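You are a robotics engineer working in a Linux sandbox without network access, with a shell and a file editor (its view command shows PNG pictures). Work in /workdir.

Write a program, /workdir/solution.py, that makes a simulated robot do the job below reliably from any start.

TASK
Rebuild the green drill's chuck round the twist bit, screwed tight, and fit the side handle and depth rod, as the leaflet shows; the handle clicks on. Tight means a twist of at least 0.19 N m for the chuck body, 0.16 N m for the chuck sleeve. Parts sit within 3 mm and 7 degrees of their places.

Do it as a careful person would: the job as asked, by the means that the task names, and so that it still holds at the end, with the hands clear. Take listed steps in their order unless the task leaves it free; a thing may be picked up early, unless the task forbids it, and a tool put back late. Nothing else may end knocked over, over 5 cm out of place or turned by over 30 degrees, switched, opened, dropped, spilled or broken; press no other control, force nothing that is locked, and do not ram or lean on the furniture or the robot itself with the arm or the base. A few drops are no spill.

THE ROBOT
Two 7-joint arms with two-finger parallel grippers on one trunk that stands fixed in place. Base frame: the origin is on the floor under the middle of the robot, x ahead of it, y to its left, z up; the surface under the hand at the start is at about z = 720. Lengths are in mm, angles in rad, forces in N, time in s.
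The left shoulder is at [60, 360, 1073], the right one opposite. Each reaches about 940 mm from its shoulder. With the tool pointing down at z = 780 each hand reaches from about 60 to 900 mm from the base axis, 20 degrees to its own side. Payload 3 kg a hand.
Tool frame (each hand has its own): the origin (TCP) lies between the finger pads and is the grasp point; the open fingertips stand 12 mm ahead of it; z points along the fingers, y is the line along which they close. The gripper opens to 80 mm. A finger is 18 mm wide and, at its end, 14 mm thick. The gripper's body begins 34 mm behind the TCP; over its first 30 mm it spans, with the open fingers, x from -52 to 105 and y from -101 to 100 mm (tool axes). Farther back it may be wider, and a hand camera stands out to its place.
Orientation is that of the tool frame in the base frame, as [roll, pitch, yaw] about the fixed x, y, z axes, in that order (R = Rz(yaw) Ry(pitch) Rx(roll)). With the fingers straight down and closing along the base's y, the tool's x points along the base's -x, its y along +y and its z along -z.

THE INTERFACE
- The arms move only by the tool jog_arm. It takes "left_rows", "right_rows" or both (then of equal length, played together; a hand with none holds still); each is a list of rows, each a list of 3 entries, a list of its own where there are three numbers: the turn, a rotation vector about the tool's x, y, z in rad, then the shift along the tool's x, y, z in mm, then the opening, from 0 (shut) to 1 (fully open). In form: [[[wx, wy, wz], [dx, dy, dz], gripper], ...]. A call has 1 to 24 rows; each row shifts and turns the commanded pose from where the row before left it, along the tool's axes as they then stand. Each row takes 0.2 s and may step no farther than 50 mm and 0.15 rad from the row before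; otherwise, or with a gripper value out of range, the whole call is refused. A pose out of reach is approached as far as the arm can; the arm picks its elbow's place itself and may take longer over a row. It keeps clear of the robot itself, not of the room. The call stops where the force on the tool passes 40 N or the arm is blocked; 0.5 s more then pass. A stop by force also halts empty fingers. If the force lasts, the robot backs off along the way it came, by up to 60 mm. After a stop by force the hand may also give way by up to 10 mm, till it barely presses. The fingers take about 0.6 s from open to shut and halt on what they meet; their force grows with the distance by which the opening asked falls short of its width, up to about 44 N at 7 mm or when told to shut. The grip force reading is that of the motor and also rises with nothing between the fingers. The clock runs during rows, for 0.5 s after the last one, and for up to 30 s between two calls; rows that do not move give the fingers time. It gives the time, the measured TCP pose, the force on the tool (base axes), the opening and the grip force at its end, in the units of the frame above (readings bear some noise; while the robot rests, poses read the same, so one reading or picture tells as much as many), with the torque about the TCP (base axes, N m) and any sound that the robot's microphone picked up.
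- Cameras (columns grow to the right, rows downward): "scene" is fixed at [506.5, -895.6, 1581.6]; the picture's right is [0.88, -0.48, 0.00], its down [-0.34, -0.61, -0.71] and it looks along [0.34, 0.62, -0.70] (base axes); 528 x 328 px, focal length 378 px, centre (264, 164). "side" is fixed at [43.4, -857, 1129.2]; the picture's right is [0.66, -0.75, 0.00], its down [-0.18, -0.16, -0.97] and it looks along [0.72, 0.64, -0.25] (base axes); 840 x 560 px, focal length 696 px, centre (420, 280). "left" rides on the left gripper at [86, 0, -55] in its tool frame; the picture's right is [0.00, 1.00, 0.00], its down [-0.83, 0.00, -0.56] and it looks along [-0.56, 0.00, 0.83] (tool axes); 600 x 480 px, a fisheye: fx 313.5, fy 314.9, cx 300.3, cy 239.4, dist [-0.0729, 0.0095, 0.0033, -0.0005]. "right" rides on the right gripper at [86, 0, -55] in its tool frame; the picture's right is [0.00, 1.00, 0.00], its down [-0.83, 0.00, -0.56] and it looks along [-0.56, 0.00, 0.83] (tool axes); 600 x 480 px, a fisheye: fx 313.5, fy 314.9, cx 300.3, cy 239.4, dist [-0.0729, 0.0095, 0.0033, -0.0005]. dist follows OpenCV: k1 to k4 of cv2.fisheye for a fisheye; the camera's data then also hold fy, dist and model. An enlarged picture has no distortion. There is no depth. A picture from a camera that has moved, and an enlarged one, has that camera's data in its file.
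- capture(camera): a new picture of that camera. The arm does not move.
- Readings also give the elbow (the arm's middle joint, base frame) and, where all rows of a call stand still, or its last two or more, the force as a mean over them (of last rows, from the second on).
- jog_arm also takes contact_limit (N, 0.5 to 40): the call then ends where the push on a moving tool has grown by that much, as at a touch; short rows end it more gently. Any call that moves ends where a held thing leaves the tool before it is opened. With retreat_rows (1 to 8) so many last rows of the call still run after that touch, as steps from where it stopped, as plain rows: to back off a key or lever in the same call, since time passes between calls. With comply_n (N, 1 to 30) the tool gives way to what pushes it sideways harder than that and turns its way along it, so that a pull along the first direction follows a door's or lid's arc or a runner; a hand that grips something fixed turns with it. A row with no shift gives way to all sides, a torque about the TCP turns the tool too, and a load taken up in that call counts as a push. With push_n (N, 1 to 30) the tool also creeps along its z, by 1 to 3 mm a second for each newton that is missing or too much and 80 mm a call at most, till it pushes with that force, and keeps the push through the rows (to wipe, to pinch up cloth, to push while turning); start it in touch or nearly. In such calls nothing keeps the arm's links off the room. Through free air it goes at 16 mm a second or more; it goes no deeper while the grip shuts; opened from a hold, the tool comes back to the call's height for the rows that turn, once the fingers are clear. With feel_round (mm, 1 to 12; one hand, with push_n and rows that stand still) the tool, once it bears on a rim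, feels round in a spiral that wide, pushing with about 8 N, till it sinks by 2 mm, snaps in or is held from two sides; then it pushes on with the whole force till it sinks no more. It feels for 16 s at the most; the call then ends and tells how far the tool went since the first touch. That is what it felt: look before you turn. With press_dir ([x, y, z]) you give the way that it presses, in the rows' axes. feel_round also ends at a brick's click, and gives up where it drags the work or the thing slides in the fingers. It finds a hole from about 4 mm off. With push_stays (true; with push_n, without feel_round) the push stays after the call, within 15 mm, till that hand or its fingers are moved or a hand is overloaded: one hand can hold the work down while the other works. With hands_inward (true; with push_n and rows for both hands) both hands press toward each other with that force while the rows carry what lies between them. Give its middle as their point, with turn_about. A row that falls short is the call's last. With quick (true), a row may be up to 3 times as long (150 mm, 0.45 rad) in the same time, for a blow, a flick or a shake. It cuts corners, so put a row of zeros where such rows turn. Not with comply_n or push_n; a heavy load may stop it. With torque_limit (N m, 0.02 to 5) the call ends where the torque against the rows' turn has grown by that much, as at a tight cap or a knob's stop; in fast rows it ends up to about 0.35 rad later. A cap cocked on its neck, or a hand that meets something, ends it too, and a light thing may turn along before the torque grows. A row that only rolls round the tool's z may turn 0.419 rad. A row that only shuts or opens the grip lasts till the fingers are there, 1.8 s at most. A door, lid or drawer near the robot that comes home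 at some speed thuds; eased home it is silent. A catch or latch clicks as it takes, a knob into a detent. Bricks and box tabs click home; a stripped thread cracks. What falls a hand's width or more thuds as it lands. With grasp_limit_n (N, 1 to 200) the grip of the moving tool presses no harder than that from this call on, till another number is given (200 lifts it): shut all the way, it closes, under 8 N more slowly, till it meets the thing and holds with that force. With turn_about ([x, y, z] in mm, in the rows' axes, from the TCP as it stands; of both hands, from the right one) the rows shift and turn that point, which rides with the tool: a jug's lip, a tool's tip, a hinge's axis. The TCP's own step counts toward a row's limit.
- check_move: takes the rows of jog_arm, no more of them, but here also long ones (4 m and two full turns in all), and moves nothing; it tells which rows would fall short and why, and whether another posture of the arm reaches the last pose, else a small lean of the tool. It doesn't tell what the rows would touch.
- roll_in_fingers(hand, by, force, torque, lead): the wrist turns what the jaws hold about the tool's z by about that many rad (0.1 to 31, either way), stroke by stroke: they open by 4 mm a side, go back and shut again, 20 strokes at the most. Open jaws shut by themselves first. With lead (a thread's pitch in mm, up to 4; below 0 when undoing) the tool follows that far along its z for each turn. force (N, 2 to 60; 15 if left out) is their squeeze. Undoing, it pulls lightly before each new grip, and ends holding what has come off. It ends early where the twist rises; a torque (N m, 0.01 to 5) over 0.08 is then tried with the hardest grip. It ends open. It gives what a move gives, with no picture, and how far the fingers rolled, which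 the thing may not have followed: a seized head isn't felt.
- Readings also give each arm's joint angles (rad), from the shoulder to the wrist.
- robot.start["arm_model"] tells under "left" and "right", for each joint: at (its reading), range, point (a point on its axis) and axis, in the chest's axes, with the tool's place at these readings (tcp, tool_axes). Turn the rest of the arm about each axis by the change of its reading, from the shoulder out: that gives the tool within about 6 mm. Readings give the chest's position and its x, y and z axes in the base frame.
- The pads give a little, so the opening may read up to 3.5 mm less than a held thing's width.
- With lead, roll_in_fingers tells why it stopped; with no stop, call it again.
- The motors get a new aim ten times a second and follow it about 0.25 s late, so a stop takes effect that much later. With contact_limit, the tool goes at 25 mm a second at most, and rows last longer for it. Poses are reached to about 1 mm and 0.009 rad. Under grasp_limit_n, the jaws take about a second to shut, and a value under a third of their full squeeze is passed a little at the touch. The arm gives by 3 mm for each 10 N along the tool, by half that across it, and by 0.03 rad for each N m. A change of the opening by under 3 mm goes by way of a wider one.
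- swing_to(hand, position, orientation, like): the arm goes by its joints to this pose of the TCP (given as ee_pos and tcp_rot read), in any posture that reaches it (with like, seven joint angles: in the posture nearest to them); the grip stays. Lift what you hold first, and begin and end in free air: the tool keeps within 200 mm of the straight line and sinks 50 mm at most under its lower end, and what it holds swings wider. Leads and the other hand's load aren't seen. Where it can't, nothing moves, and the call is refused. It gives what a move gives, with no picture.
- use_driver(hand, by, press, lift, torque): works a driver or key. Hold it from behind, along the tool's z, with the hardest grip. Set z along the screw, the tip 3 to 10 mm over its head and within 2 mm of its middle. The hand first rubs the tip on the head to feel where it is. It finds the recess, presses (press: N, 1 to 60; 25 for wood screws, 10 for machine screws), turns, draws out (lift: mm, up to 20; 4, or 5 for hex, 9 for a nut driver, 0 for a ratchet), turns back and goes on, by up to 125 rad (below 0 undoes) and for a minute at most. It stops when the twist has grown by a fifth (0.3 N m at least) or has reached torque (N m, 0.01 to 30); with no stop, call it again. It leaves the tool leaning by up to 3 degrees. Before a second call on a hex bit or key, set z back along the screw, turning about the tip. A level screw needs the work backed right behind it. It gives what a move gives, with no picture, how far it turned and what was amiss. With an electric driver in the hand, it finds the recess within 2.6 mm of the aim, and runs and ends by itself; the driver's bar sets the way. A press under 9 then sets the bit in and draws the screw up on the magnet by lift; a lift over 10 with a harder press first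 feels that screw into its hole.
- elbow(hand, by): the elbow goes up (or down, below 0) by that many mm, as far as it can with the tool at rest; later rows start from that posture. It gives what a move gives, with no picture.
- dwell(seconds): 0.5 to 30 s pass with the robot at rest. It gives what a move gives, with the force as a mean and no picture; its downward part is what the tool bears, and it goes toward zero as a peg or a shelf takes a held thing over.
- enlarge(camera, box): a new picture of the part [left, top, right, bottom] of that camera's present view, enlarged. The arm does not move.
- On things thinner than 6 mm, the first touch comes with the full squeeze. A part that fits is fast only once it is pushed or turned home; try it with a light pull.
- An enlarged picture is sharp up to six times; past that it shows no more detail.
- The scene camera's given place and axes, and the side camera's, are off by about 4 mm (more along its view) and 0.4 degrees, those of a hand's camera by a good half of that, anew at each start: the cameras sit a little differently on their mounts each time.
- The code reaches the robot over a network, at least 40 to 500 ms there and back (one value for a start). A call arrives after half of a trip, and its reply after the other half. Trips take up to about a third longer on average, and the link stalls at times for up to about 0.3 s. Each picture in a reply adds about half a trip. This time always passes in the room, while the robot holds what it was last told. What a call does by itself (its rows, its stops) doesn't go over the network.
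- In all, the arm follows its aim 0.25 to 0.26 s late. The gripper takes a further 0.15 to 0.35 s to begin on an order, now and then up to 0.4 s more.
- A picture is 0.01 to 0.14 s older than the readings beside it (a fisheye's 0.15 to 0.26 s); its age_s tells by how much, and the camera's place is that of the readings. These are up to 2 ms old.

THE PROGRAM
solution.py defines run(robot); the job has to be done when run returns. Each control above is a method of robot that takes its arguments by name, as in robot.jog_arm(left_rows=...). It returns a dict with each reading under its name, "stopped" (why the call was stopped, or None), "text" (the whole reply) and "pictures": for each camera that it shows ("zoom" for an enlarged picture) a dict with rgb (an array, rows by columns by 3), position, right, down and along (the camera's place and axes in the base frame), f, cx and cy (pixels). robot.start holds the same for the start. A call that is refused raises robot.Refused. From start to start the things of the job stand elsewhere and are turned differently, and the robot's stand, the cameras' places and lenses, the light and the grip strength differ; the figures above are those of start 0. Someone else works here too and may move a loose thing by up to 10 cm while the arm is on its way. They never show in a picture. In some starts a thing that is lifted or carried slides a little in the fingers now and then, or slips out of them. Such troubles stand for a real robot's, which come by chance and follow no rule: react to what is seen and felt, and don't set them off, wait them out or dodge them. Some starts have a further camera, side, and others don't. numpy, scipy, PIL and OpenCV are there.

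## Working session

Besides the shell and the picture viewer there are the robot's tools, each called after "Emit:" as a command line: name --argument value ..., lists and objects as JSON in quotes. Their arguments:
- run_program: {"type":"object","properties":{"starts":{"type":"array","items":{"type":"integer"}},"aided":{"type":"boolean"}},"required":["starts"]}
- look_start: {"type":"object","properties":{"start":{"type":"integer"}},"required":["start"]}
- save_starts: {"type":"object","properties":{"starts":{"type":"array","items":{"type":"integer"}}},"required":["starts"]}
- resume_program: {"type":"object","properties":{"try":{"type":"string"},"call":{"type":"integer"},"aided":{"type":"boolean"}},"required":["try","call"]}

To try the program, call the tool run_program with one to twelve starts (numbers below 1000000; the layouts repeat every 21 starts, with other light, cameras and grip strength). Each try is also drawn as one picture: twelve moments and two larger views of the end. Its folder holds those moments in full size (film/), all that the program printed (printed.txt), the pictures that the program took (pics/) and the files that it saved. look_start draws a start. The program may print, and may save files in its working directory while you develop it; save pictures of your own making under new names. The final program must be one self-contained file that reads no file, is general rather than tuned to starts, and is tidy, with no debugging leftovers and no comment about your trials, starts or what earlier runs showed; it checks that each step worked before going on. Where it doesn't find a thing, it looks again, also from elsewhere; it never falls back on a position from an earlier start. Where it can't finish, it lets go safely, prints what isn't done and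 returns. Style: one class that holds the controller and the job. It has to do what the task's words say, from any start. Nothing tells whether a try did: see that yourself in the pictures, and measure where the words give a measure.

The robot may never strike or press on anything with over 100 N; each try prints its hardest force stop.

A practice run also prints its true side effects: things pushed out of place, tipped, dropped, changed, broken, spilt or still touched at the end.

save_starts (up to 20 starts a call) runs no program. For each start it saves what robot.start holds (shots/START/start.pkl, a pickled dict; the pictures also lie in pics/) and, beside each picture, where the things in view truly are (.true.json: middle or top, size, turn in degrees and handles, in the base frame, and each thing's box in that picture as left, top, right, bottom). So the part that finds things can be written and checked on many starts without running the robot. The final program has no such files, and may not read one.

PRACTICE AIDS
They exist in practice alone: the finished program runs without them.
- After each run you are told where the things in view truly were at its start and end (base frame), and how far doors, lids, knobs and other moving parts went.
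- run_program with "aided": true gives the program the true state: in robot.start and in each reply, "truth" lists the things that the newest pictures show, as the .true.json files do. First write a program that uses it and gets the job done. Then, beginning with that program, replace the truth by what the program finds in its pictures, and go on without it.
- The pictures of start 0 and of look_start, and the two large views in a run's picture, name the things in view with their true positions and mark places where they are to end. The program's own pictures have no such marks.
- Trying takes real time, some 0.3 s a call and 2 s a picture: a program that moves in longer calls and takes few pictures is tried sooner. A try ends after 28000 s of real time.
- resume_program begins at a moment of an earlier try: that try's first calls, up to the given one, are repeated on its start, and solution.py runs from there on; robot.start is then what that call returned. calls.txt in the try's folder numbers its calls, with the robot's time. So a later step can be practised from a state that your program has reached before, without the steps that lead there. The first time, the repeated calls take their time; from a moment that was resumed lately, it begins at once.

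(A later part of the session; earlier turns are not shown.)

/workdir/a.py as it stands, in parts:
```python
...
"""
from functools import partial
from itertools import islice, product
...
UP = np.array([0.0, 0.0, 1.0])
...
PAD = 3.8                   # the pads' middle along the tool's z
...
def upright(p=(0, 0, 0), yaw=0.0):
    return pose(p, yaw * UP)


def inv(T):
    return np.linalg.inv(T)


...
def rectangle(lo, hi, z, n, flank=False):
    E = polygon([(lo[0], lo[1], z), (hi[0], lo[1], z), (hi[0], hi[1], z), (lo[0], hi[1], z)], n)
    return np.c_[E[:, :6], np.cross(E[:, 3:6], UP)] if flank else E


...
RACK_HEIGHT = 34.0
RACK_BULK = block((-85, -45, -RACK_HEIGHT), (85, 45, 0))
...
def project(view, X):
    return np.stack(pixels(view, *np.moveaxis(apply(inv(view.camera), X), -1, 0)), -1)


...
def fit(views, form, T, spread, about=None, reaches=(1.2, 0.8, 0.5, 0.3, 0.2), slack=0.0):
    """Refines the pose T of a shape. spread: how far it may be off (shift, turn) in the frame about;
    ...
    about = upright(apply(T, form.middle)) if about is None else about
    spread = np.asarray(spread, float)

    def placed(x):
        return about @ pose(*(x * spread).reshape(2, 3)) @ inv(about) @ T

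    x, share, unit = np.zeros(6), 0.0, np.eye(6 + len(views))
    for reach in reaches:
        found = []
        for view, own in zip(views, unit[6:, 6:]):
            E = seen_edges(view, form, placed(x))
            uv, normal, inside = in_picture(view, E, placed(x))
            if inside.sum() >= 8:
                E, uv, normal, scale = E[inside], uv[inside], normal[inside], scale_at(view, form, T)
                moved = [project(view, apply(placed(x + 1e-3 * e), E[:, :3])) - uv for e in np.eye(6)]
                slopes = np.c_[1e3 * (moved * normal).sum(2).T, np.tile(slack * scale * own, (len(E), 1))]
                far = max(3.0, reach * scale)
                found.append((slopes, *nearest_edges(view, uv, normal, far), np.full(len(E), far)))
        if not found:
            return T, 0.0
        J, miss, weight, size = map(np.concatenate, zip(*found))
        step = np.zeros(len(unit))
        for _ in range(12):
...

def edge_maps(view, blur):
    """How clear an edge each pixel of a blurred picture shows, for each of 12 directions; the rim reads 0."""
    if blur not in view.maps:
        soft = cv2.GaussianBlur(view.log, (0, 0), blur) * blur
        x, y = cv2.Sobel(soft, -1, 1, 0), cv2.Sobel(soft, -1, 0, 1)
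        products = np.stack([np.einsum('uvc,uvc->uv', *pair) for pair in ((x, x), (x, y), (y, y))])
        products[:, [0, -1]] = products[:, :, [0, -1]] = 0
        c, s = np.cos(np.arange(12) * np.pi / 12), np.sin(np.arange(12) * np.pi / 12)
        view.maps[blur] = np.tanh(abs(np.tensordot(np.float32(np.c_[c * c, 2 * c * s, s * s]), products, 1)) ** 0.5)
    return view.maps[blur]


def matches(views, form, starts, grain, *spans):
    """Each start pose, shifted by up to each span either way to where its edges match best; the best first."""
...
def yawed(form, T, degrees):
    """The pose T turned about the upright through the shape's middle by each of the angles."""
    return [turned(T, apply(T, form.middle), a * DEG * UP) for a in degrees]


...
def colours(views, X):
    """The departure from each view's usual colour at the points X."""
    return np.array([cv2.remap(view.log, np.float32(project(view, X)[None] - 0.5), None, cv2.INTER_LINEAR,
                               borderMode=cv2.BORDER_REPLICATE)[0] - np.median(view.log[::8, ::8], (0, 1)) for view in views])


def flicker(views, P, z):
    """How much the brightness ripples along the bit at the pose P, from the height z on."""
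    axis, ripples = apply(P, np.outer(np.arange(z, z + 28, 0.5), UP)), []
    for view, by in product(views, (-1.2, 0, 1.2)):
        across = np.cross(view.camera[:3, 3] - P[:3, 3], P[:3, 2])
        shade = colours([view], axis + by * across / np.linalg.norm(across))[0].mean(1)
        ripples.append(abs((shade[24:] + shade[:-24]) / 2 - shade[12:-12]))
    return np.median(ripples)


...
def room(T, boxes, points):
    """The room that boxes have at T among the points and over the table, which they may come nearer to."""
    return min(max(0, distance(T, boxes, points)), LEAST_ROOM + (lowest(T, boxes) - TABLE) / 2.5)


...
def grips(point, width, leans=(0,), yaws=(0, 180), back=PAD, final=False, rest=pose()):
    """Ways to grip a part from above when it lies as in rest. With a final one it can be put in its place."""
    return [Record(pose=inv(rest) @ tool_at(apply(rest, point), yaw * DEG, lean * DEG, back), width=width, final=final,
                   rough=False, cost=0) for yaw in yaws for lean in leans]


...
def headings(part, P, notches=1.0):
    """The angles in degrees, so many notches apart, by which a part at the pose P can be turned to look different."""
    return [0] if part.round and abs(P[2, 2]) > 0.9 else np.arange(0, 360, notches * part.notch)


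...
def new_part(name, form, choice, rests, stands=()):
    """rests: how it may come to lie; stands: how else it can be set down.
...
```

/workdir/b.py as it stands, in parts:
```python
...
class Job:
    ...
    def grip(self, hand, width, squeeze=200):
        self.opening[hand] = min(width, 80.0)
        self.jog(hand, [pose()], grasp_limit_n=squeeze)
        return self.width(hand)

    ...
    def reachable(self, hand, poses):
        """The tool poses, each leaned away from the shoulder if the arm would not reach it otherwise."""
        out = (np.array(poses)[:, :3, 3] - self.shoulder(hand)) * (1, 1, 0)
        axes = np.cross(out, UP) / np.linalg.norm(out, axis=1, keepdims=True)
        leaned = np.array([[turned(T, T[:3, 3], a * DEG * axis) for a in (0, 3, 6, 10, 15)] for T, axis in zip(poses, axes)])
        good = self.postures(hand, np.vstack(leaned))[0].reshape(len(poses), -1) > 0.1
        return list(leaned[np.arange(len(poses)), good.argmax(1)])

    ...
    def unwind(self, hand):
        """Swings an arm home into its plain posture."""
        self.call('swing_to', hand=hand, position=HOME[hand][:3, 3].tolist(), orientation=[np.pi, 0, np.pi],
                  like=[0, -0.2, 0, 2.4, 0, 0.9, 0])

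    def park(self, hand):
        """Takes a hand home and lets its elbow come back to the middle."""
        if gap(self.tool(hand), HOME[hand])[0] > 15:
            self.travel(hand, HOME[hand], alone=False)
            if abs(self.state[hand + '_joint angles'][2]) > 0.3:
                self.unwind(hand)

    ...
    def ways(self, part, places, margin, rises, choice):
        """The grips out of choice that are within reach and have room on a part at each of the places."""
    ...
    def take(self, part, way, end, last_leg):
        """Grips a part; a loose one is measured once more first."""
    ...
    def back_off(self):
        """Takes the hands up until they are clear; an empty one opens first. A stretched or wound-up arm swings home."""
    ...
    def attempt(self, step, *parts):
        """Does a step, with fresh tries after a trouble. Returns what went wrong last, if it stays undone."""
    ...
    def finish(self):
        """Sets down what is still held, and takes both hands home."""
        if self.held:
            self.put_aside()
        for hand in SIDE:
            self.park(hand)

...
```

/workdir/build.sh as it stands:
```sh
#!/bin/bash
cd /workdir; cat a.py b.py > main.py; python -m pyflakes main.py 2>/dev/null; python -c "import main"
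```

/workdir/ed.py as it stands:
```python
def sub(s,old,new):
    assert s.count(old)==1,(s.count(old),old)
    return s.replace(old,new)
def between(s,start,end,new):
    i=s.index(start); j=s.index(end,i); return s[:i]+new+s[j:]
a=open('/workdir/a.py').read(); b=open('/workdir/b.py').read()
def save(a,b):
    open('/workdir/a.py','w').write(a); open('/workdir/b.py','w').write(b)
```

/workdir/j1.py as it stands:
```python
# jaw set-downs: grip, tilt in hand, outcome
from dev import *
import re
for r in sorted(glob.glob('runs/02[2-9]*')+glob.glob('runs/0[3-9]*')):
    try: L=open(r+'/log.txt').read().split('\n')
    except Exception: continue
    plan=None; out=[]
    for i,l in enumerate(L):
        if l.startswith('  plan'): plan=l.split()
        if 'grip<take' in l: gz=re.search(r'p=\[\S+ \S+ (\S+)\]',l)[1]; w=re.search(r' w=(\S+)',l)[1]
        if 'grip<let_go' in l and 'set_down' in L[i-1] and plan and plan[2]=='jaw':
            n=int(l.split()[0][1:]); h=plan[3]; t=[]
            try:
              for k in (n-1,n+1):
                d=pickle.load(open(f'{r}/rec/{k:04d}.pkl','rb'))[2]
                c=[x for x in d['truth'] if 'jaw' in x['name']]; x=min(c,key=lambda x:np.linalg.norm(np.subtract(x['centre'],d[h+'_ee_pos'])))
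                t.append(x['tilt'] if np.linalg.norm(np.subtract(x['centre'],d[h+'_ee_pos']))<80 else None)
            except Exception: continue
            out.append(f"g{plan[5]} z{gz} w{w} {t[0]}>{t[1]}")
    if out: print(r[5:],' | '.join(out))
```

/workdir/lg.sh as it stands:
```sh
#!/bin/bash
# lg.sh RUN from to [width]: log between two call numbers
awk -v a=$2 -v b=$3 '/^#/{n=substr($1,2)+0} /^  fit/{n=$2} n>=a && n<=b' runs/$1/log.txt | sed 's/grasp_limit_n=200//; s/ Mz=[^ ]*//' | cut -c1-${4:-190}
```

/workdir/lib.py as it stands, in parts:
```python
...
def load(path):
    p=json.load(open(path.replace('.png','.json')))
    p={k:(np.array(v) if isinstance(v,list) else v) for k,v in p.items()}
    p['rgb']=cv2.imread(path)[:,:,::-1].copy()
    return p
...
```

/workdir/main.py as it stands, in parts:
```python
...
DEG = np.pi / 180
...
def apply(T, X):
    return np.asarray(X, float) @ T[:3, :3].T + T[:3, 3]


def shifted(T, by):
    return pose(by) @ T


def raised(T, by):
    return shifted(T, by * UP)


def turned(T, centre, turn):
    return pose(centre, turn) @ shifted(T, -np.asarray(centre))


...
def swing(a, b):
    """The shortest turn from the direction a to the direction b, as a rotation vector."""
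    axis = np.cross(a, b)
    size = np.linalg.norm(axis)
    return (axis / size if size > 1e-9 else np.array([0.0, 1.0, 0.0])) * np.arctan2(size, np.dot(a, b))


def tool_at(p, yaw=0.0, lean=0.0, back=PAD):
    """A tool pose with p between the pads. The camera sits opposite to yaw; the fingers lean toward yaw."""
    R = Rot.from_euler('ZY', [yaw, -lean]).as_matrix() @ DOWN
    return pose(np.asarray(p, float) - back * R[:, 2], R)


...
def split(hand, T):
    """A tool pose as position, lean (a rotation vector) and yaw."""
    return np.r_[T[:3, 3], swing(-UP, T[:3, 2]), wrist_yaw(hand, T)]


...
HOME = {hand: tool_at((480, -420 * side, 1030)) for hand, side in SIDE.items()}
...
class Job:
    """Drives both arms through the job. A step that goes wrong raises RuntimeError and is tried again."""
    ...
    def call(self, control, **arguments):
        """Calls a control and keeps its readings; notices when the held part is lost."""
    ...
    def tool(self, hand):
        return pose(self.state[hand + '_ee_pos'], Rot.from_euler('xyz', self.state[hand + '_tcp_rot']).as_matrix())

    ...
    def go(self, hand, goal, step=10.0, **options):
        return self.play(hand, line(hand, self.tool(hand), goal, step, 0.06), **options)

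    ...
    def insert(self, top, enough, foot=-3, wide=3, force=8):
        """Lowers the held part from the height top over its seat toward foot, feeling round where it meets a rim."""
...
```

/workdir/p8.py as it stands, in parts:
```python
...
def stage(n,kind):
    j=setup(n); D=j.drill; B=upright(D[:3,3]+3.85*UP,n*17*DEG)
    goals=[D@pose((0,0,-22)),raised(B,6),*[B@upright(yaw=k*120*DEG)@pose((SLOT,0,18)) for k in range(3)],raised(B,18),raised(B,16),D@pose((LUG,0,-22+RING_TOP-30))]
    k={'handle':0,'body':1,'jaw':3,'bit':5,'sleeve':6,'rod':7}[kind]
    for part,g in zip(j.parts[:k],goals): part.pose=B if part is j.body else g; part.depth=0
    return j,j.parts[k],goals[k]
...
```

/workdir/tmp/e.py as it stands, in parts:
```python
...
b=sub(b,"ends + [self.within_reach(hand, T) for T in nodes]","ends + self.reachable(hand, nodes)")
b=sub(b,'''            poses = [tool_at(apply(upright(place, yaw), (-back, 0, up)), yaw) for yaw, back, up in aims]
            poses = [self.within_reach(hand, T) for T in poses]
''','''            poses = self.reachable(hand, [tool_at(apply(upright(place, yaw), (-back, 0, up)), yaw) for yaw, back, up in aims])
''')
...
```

```bash
cd /workdir; ./lg.sh 038_start111 233 470 200 | grep -E "plan|FOUND|grip<take|Trouble|left the tool|DROP|take BIT" | cut -c1-215
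```

```text
DROP twist bit [ 654.47 -129.15 1006.72] yaw-20.9 tilt0.2 last_leg True
>>> 233 Trouble: the twist bit slipped (induced).
FOUND twist bit [ 693.67 -158.49  722.87] up [ 1.  0. -0.] axis [-0.56 -0.83 -0.  ] [([692.0, -160.0, 723.0], -34.0, 90, [719.0, 727.0])] t20
  plan twist bit right grip 11 at [ 678. -182.  733.    0.    0.    0.   -0.] to [616.  23. 733.   0.   0.   0.  64.] False 2.05 1.89 cpu5.9
  fit 250 take BIT [ 718.15 -120.43  722.89] yaw-124.2 tilt90.0 share=0.60 err[-0.   1.1 -0.1] true yaw-34.0 tilt90 z[719.0, 727.0]
#254 t=479.5 grip<take  right=1  p=[672.2 -182.3 732.4] F=[-9.2 -2.4 3.4] w=26.5  
>>> 255 Trouble: the twist bit slipped out of the fingers.
FOUND twist bit [ 692.05 -131.11  722.87] up [1. 0. 0.] axis [-0.28 -0.96  0.  ] [([693.0, -131.0, 723.0], -18.0, 90, [719.0, 727.0])] t14
  plan twist bit right grip 11 at [ 684. -158.  733.    0.    0.    0.   20.] to [588.  -2. 733.   0.   0.   0.   6.] False 2.32 1.82 cpu6.0
  fit 270 take BIT [706.62 -85.41 722.92] yaw72.4 tilt90.0 share=0.74 err[-0.4  1.3 -0.1] true yaw-18.0 tilt90 z[719.0, 727.0]
#275 t=513.8 grip<take  right=1  p=[682.0 -156.5 732.4] F=[-5.9 -1.0 2.1] w=20.4  
#276 t=515.0 fetch<fit_bit  right=5 p=[685.3 -156.3 751.9] F=[-0.4 0.5 0.9] w=0.0  stopped in row 4: the held thing left the tool; the commanded pose is now the measured one
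>>> 276 Trouble: the twist bit slipped out of the fingers.
FOUND twist bit [714.48 -95.26 722.87] up [1. 0. 0.] axis [ 0.03 -1.    0.  ] [([716.0, -94.0, 723.0], 2.0, 90, [719.0, 727.0])] t11
  plan none twist bit
>>> 298 Trouble: the twist bit had to be drawn into the open.
FOUND twist bit [712.07 -91.46 722.87] up [1. 0. 0.] axis [ 0.03 -1.    0.  ] [([714.0, -89.0, 723.0], 2.0, 90, [719.0, 727.0])] t25
  plan twist bit left grip 11 at [712. -64. 735. -19. -23.   0. -40.] to [614.  46. 735.  -6. -29.   0. -12.] False 2.57 2.33 cpu6.1
  fit 317 take BIT [711.4  -42.44 722.89] yaw91.4 tilt90.0 share=0.66 err[-1.5  0.1 -0.1] true yaw2.0 tilt90 z[719.0, 727.0]
#322 t=625.9 grip<take  left=1  p=[713.3 -55.6 736.8] F=[-2.9 13.6 4.0] w=11.9  
#323 t=627.6 fetch<fit_bit  left=5 p=[714.1 -63.4 776.4] F=[-0.7 1.0 1.0] w=0.2  stopped in row 5: the held thing left the tool; the commanded pose is now the measured one
>>> 323 Trouble: the twist bit slipped out of the fingers.
FOUND twist bit [711.88 -83.87 722.87] up [1. 0. 0.] axis [ 0.11 -0.99  0.  ] [([713.0, -84.0, 723.0], 5.0, 90, [719.0, 727.0])] t18
  plan twist bit left grip 11 at [710. -57. 735. -19. -23.   0. -40.] to [579.  37. 735.   7. -29.   0.  14.] False 2.36 2.15 cpu5.7
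  fit 340 take BIT [708.58 -40.32 722.77] yaw95.0 tilt90.0 share=0.69 err[-0.4 -2.6 -0.2] true yaw5.0 tilt90 z[719.0, 727.0]
#344 t=669.0 grip<take  left=1  p=[712.3 -53.7 738.4] F=[-2.8 13.0 7.8] w=7.8  
#345 t=670.5 fetch<fit_bit  left=5 p=[712.0 -59.4 764.5] F=[-0.3 -0.3 0.5] w=0.1  stopped in row 5: the held thing left the tool; the commanded pose is now the measured one
>>> 345 Trouble: the twist bit slipped out of the fingers.
FOUND twist bit [710.17 -78.51 722.87] up [1. 0. 0.] axis [ 0.1 -1.   0. ] [([712.0, -80.0, 723.0], -175.0, 90, [719.0, 727.0])] t17
  plan twist bit left grip 11 at [708. -52. 735. -26. -15.   0. -60.] to [ 625.   35.  735.  -24.   17.    0. -126.] False 1.79 1.93 cpu5.8
  fit 363 take BIT [706.91 -32.77 722.84] yaw95.0 tilt90.0 share=0.68 err[-1.   0.9 -0.2] true yaw-175.0 tilt90 z[719.0, 727.0]
#367 t=712.8 grip<take  left=1  p=[712.3 -48.0 740.7] F=[-1.4 6.8 8.2] w=0.0  
>>> 367 Trouble: the twist bit does not come between the fingers.
FOUND twist bit [711.2  -78.27 722.87] up [1. 0. 0.] axis [ 0.05 -1.    0.  ] [([712.0, -77.0, 723.0], -179.0, 90, [719.0, 727.0])] t17
  plan twist bit left grip 11 at [710. -51. 735. -26. -15.   0. -60.] to [616.  70. 735. -30.   1.   0. -93.] False 1.93 1.90 cpu5.3
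  fit 384 take BIT [710.77 -35.46 722.95] yaw92.0 tilt90.0 share=0.58 err[ 0.4 -4.9 -0.1] true yaw-179.0 tilt90 z[719.0, 727.0]
#392 t=758.3 grip<take  left=1  p=[715.1 -49.1 738.2] F=[2.1 10.2 5.6] w=5.9  
#393 t=759.4 fetch<fit_bit  left=5 p=[711.2 -49.5 746.7] F=[-1.3 -1.3 6.3] w=0.0  stopped in row 3: the held thing left the tool; the commanded pose is now the measured one
>>> 393 Trouble: the twist bit slipped out of the fingers.
FOUND twist bit [714.25 -75.4  722.87] up [ 1.  0. -0.] axis [ 0.03 -1.   -0.  ] [([716.0, -75.0, 723.0], 2.0, 90, [719.0, 727.0])] t18
  plan twist bit left grip 11 at [714. -49. 735. -26. -15.   0. -60.] to [603.  49. 735. -26. -14.   0. -62.] False 1.91 1.72 cpu4.9
  fit 410 take BIT [714.1  -32.25 722.89] yaw-88.4 tilt90.0 share=0.56 err[-0.6 -3.7 -0.1] true yaw2.0 tilt90 z[719.0, 727.0]
#415 t=801.2 grip<take  left=1  p=[715.7 -49.3 738.1] F=[-5.1 6.9 6.7] w=5.8  
#416 t=802.5 fetch<fit_bit  left=5 p=[714.1 -47.2 744.8] F=[-2.1 4.5 2.6] w=0.0  stopped in row 3: the held thing left the tool; the commanded pose is now the measured one
>>> 416 Trouble: the twist bit slipped out of the fingers.
FOUND twist bit [707.52 -92.55 722.87] up [1. 0. 0.] axis [-0.01  1.    0.  ] [([708.0, -73.0, 723.0], -178.0, 90, [719.0, 727.0])] t23
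  plan twist bit right grip 11 at [708. -65. 735. -19. -23.   0. -40.] to [602.  45. 735.  19.  23.  -0. 140.] False 2.92 2.35 cpu4.6
  fit 433 take BIT [ 710.39 -136.42  722.88] yaw-86.7 tilt90.0 share=0.51 err[ -0.3 -17.   -0.1] true yaw-178.0 tilt90 z[719.0, 727.0]
#438 t=851.1 grip<take  right=1  p=[706.4 -55.1 740.8] F=[-2.7 9.4 7.5] w=0.0  
>>> 438 Trouble: the twist bit does not come between the fingers.
FOUND twist bit [705.32 -69.15 722.87] up [1. 0. 0.] axis [ 0.17 -0.99  0.  ] [([705.0, -69.0, 723.0], -171.0, 90, [719.0, 727.0])] t13
  plan twist bit left grip 11 at [701. -42. 733.   0.   0.   0. -80.] to [ 616.   47.  733.    0.    0.    0. -120.] False 1.47 1.14 cpu5.3
  fit 453 take BIT [698.56 -21.91 722.87] yaw99.8 tilt90.0 share=0.57 err[ 1.5  1.3 -0.1] true yaw-171.0 tilt90 z[719.0, 727.0]
#461 t=893.7 grip<take  left=1  p=[702.3 -40.2 732.2] F=[0.1 0.8 -0.3] w=4.5  
>>> 467 Trouble: the twist bit had to be moved into the open.
```

```bash
cd /workdir; cat > solution.py <<'E'
import sys; sys.path.insert(0,'/workdir')
from main import *
import pickle
def run(robot):
    st=pickle.load(open('/workdir/runs/038_start107/rec/start.pkl','rb'))
    for k in st: robot.start.setdefault(k,st[k])
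    j=Job(robot); j.opening['left']=0
    def show(n): print(n,j.state['time'],j.state['left_joint angles'],np.round(split('left',j.tool('left'))/([1]*3+[DEG]*4)),j.state['stopped'])
    like=[0,-0.2,0,2.4,0,0.9,0]
    def sw(name,G,**k):
        try:
            j.call('swing_to',hand='left',position=G[:3,3].tolist(),orientation=Rot.from_matrix(G[:3,:3]).as_euler('xyz').tolist(),**k); show(name)
        except robot.Refused as e: print(name,e)
        return abs(j.state['left_joint angles'][4])<1.6
    for _ in range(3):
        T=j.tool('left'); fore=apply(T,(0,0,-207))-j.state['left_elbow']; print(swing(T[:3,2],fore))
        j.go('left',shifted(turned(T,T[:3,3],0.5*swing(T[:3,2],fore)),(-80*(_==0),0,80*(_==0))),contact_limit=15); show('straighter')
        if sw('home',HOME['left'],like=like): return
        if sw('inplace',j.tool('left'),like=like): return
        if sw('vertical',tool_at(j.tool('left')[:3,3]),like=like): return
        if sw('home low',raised(HOME['left'],-130),like=like): return
E
```

```text
(no output)
```

Emit:
resume_program --try "038_start107" --call 671

```text
start 107: the program ran to its end; ended at 1283 s after 5 calls; force stops 0; side effects: dr rod is still touched; picture: runs/043_start107/film.png
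truly, at the start (base frame, mm): chuck jaw middle [775.0, 181.0, 761.0], turned -90.0 degrees; chuck jaw middle [775.0, 131.0, 761.0], turned -90.0 degrees; chuck jaw middle [775.0, 81.0, 761.0], turned -90.0 degrees; lacing twist bit middle [825.0, 130.0, 772.0], turned -90.0 degrees; depth rod middle [825.0, 70.0, 787.0], turned -90.0 degrees; side handle middle [656.0, -32.0, 735.0], turned -60.0 degrees; chuck body middle [663.0, -268.0, 736.0], turned 67.0 degrees; chuck sleeve middle [787.0, -377.0, 738.0], turned -50.0 degrees
truly, at the end (base frame, mm): chuck jaw middle [578.0, 22.0, 723.0], turned -77.0 degrees; lacing twist bit middle [716.0, 183.0, 741.0], turned -10.0 degrees; depth rod middle [440.0, 420.0, 867.0], turned -59.0 degrees; side handle middle [779.0, -85.0, 933.0], turned -89.0 degrees; chuck body middle [780.0, -130.0, 961.0], turned 74.0 degrees; chuck sleeve middle [780.0, -130.0, 974.0], turned -6.0 degrees; spare burr middle [825.0, 190.0, 756.0], turned -90.0 degrees
[-0.35267233 -0.40046845 -0.25377655]
straighter 1277.0 [1.738, 0.49, -1.0, 1.799, 2.529, -0.136, -1.892] [ 571.  -70. 1088.  -26.  -54.    0.  -19.] None
home it found no way there; nothing moved
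inplace it found no way there; nothing moved
vertical it found no way there; nothing moved
home low 1283.0 [-0.129, -0.061, -0.014, 2.646, 0.009, 0.557, -0.152] [480. 420. 904.  -0.  -0.   0.  -0.] None
```

```bash
cd /workdir; python - <<'E'
from ed import *
b=between(b,'''        """Swings an arm home into its plain posture."""''','''    def park(self''','''        """Swings an arm home into its plain posture; a swing that sags has to end lower."""
        for sag in (0, 70, 140):
            with suppress(self.robot.Refused):
                self.call('swing_to', hand=hand, position=(HOME[hand][:3, 3] - sag * UP).tolist(),
                          orientation=[np.pi, 0, np.pi], like=[0, -0.2, 0, 2.4, 0, 0.9, 0])
                return

''')
a=sub(a,"from functools import partial","from contextlib import suppress\nfrom functools import partial")
save(a,b)
E
./build.sh; cat > solution.py <<'E'
import sys,os; sys.path.insert(0,'/workdir')
from p8 import *
def run(robot):
    cwd=os.getcwd(); os.chdir('/workdir'); j,rod,g=stage(2,'rod'); os.chdir(cwd)
    del j.play, j.check_hold
    st=pickle.load(open('/workdir/runs/038_start107/rec/start.pkl','rb'))
    j.state.update(robot.start); robot.start.update({k:st[k] for k in ('arm_model','pictures')}); j.robot=robot
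    j.opening['left']=0; G=grips((0,0,114),6,[52],[0],PAD,True)[0]
    end=min([w for w in j.ways(rod,[g],10,(6,18),[G]) if w.hand=='left'],key=lambda w:w.cost); rod.pose=None
    j.held=Record(hand='left',part=rod,grip=G,hold=inv(G.pose),place=end.place,last_leg=True,tries=0)
    j.back_off(); print(j.state['left_joint angles'])
    print(j.attempt(j.fit_rod,rod)); j.finish()
E
```

```text
(no output)
```

Emit:
resume_program --try "038_start107" --call 671

```text
start 107: the program ran to its end; ended at 1334 s after 28 calls; force stops 0; side effects: none; picture: runs/044_start107/film.png
truly, at the start (base frame, mm): chuck jaw middle [775.0, 181.0, 761.0], turned -90.0 degrees; chuck jaw middle [775.0, 131.0, 761.0], turned -90.0 degrees; chuck jaw middle [775.0, 81.0, 761.0], turned -90.0 degrees; lacing twist bit middle [825.0, 130.0, 772.0], turned -90.0 degrees; depth rod middle [825.0, 70.0, 787.0], turned -90.0 degrees; side handle middle [656.0, -32.0, 735.0], turned -60.0 degrees; chuck body middle [663.0, -268.0, 736.0], turned 67.0 degrees; chuck sleeve middle [787.0, -377.0, 738.0], turned -50.0 degrees
truly, at the end (base frame, mm): chuck jaw middle [578.0, 22.0, 723.0], turned -77.0 degrees; lacing twist bit middle [716.0, 183.0, 741.0], turned -10.0 degrees; depth rod middle [780.0, -170.0, 969.0], turned -38.0 degrees; side handle middle [779.0, -85.0, 933.0], turned -89.0 degrees; chuck body middle [780.0, -130.0, 961.0], turned 74.0 degrees; chuck sleeve middle [780.0, -130.0, 974.0], turned -6.0 degrees
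[-0.093, -0.204, -0.051, 2.608, -0.016, 0.738, -0.131]
None
```

```bash
cd /workdir; python j1.py | grep ^038 | cut -c1-200; awk 'length>120' main.py | wc -l; awk 'length>125{print NR": "length}' main.py | tr '\n' ' '
```

```text
038_start105 g0 z769.7 w5.7 2>0 | g12 z770.2 w9.0 1>0
038_start106 g24 z734.6 w8.5 4>0 | g12 z770.3 w8.9 0>0 | g12 z770.3 w8.6 0>0
038_start107 g3 z771.3 w5.5 0>0 | g42 z732.6 w5.7 91>90 | g40 z734.5 w5.5 173>90 | g32 z734.6 w5.4 0>0 | g16 z734.4 w9.0 3>0
038_start108 g30 z732.1 w5.9 90>90 | g16 z734.4 w9.1 3>0 | g12 z770.6 w8.8 0>0 | g26 z732.3 w8.7 90>90 | g24 z734.6 w8.7 3>0 | g12 z770.7 w8.7 0>0
038_start110 g3 z770.5 w5.6 0>0 | g12 z771.0 w9.1 0>0 | g12 z771.0 w9.0 0>0
038_start111 g0 z770.7 w5.8 0>0 | g12 z770.6 w9.3 0>0 | g12 z770.6 w8.9 0>0
038_start112 g14 z770.6 w8.8 0>0 | g12 z770.2 w9.0 0>0
038_start113 g21 z735.0 w9.1 90>90 | g16 z734.7 w9.0 2>0
20
413: 126 517: 126 545: 127 569: 127 735: 126 1071: 126 
```

```bash
cd /workdir; awk 'length>120{print FILENAME":"FNR": "$0}' a.py b.py
```

```text
a.py:186:     """Boxes round the two fingertips, the fingers, the gripper's body, its camera and the wrist, in the tool's frame."""
a.py:253:              [rectangle(RACK_BULK[0], RACK_BULK[-1], 0, 24), rectangle(RACK_BULK[0], RACK_BULK[-1], -RACK_HEIGHT, 20, True),
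a.py:413:             merit[i] += maps.take(np.ravel_multi_index((direction, v.astype(int), u.astype(int)), maps.shape, 'clip')).mean(1)
a.py:517:                                borderMode=cv2.BORDER_REPLICATE)[0] - np.median(view.log[::8, ::8], (0, 1)) for view in views])
a.py:545:     P, share = max((fit(views, form, P, spread, reaches=reaches) for P in found[:1 + 3 * propped]), key=lambda entry: entry[1])
a.py:569:         found = matches(views, form, starts, min(play / 2, form.step), *np.diag((play, play, min(high + 1, 4 * hidden or 99))))
a.py:669:     """The pose of a part on the table with its direction up upward, its length along x and its middle over the origin."""
a.py:719:                   grips=by_pads_only(choice, points), rests=rests, stands=[*rests, *stands], round=is_round, long=is_long,
a.py:735:     body += grips((0, 0, 23.5), 30.5, (-45, -25, 25, -100, 100, -70, 70), [0]) + grips((0, 0, 5), 38.8, (130, 180, -130), [0])
a.py:748:             new_part('chuck body', BODY, body, body_rests), *[new_part('chuck jaw', JAW, jaw, jaw_rests) for _ in range(3)],
b.py:14: DETOURS = [(0, 0, 45), (0, 0, 130), (0, 0, 240), (-60, 0, 0), (-150, 0, 0), (-70, 0, 70), (-150, 0, 130), (-150, 0, 270)]
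b.py:143:         leaned = np.array([[turned(T, T[:3, 3], a * DEG * axis) for a in (0, 3, 6, 10, 15)] for T, axis in zip(poses, axes)])
b.py:156:             rooms[i] = min(room(poses[i], boxes, points), max(0, tree.query(arm, distance_upper_bound=90)[0].min() - 62))
b.py:321:             poses = self.reachable(hand, [tool_at(apply(upright(place, yaw), (-back, 0, up)), yaw) for yaw, back, up in aims])
b.py:460:             options = [(i, P @ spin) for (i, P), spin in product(enumerate(places), part.spins[:1 if grip.rough else None])]
b.py:485:         places = [shifted(P, spot) for rest in rests for P in yawed(part.form, rest, headings(part, rest, 30 / part.notch))]
b.py:490:         """The next grip on a part, if there is one, and where it leads: to the goal, or to the table on the way there."""
b.py:508:             ends = [Record(**{**vars(way), 'cost': way.cost + onward[way.index]}) for way in stops if way.index in onward]
b.py:707:         """Lowers the held rod into its hole. Rubbing on the rim would swing it, so there it is lifted and tried beside."""
b.py:882:         """Takes the hands up until they are clear; an empty one opens first. A stretched or wound-up arm swings home."""
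```

```bash
cd /workdir; python - <<'E'
from ed import *
a=sub(a,'''"""Boxes round the two fingertips, the fingers, the gripper's body, its camera and the wrist, in the tool's frame."""''','''"""Boxes in the tool's frame round the two fingertips, the fingers, the gripper's body, its camera and the wrist."""''')
a=sub(a,'''[rectangle(RACK_BULK[0], RACK_BULK[-1], 0, 24), rectangle(RACK_BULK[0], RACK_BULK[-1], -RACK_HEIGHT, 20, True),
''','''[rectangle(RACK_BULK[0], RACK_BULK[-1], 0, 24),
              rectangle(RACK_BULK[0], RACK_BULK[-1], -RACK_HEIGHT, 20, True),
''')
a=sub(a,'''            merit[i] += maps.take(np.ravel_multi_index((direction, v.astype(int), u.astype(int)), maps.shape, 'clip')).mean(1)
''','''            cells = np.ravel_multi_index((direction, v.astype(int), u.astype(int)), maps.shape, 'clip')
            merit[i] += maps.take(cells).mean(1)
''')
a=between(a,'''    return np.array([cv2.remap(view.log, np.float32(project''','''

def flicker''','''    found = []
    for view in views:
        uv = np.float32(project(view, X)[None] - 0.5)
        colour = cv2.remap(view.log, uv, None, cv2.INTER_LINEAR, borderMode=cv2.BORDER_REPLICATE)[0]
        found.append(colour - np.median(view.log[::8, ::8], (0, 1)))
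    return np.array(found)
''')
a=sub(a,'''P, share = max((fit(views, form, P, spread, reaches=reaches) for P in found[:1 + 3 * propped]), key=lambda entry: entry[1])''','''P, share = best_fit(views, form, found[:1 + 3 * propped], spread, reaches)''')
a=sub(a,'''        found = matches(views, form, starts, min(play / 2, form.step), *np.diag((play, play, min(high + 1, 4 * hidden or 99))))
        P, share = max((fit(views, form, P, spread, reaches=np.geomspace(1.2 * play, 0.4, 6)) for P in found[:3]),
                       key=lambda entry: entry[1])
''','''        spans = np.diag((play, play, min(high + 1, 4 * hidden or np.inf)))
        found = matches(views, form, starts, min(play / 2, form.step), *spans)
        P, share = best_fit(views, form, found[:3], spread, np.geomspace(1.2 * play, 0.4, 6))
''')
a=sub(a,'''def edge_maps(view, blur):''','''def best_fit(views, form, starts, spread, reaches):
    return max((fit(views, form, T, spread, reaches=reaches) for T in starts), key=lambda entry: entry[1])


def edge_maps(view, blur):''')
a=sub(a,'''"""The pose of a part on the table with its direction up upward, its length along x and its middle over the origin."""''','''"""The pose of a part on the table: its direction up upward, its length along x, its middle over the origin."""''')
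a=sub(a,''' -70, 70), [0]) + grips((0, 0, 5), 38.8,''',''' -70, 70), [0])
    body += grips((0, 0, 5), 38.8,''')
a=sub(a,'''body_rests), *[new_part('chuck jaw\'''','''body_rests),
            *[new_part('chuck jaw\'''')
b=sub(b,'''(0, 0, 240), (-60, 0, 0), (-150, 0, 0), (-70''','''(0, 0, 240), (-60, 0, 0), (-150, 0, 0),
           (-70''')
b=sub(b,'''        leaned = np.array([[turned(T, T[:3, 3], a * DEG * axis) for a in (0, 3, 6, 10, 15)] for T, axis in zip(poses, axes)])
''','''        leaned = np.array([[turned(T, T[:3, 3], a * DEG * axis) for a in (0, 3, 6, 10, 15)]
                           for T, axis in zip(poses, axes)])
''')
b=sub(b,'''            rooms[i] = min(room(poses[i], boxes, points), max(0, tree.query(arm, distance_upper_bound=90)[0].min() - 62))
''','''            round_arm = max(0, tree.query(arm, distance_upper_bound=90)[0].min() - 62)
            rooms[i] = min(room(poses[i], boxes, points), round_arm)
''')
b=sub(b,'''            poses = self.reachable(hand, [tool_at(apply(upright(place, yaw), (-back, 0, up)), yaw) for yaw, back, up in aims])
''','''            poses = [tool_at(apply(upright(place, yaw), (-back, 0, up)), yaw) for yaw, back, up in aims]
            poses = self.reachable(hand, poses)
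''')
b=sub(b,'''            options = [(i, P @ spin) for (i, P), spin in product(enumerate(places), part.spins[:1 if grip.rough else None])]
''','''            spins = part.spins[:1] if grip.rough else part.spins
            options = [(i, P @ spin) for (i, P), spin in product(enumerate(places), spins)]
''')
b=sub(b,'''        places = [shifted(P, spot) for rest in rests for P in yawed(part.form, rest, headings(part, rest, 30 / part.notch))]
''','''        places = [shifted(P, spot) for rest in rests
                  for P in yawed(part.form, rest, headings(part, rest, 30 / part.notch))]
''')
b=sub(b,'''"""The next grip on a part, if there is one, and where it leads: to the goal, or to the table on the way there."""''','''"""The next grip on a part, where it leads, and whether that is the goal or only the table; or None."""''')
b=sub(b,'''way.cost + onward[way.index]}) for way in stops if way.index in onward]''','''way.cost + onward[way.index]})
                    for way in stops if way.index in onward]''')
b=sub(b,'''"""Lowers the held rod into its hole. Rubbing on the rim would swing it, so there it is lifted and tried beside."""''','''"""Lowers the held rod into its hole. On the rim it is lifted and tried beside, as rubbing would swing it."""''')
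b=sub(b,'''"""Takes the hands up until they are clear; an empty one opens first. A stretched or wound-up arm swings home."""''','''"""Takes the hands up till they are clear; empty ones open first. A stretched or wound-up arm swings home."""''')
save(a,b)
E
./build.sh; awk 'length>120{print FILENAME":"FNR": "length}' a.py b.py; cp main.py solution.py; python q1.py rod,jaw,sleeve "(0,)" 1
```

```text
a.py:729: 122
0 rod  l1(0.53,0.99) rows 45 spare0.31  2s
0 jaw  l12(0.61,1.79) r8(0.43,0.80) rows 81 spare0.49  4s
0 sleeve  r0(1.13,0.80) rows 59 spare0.61  1s
```

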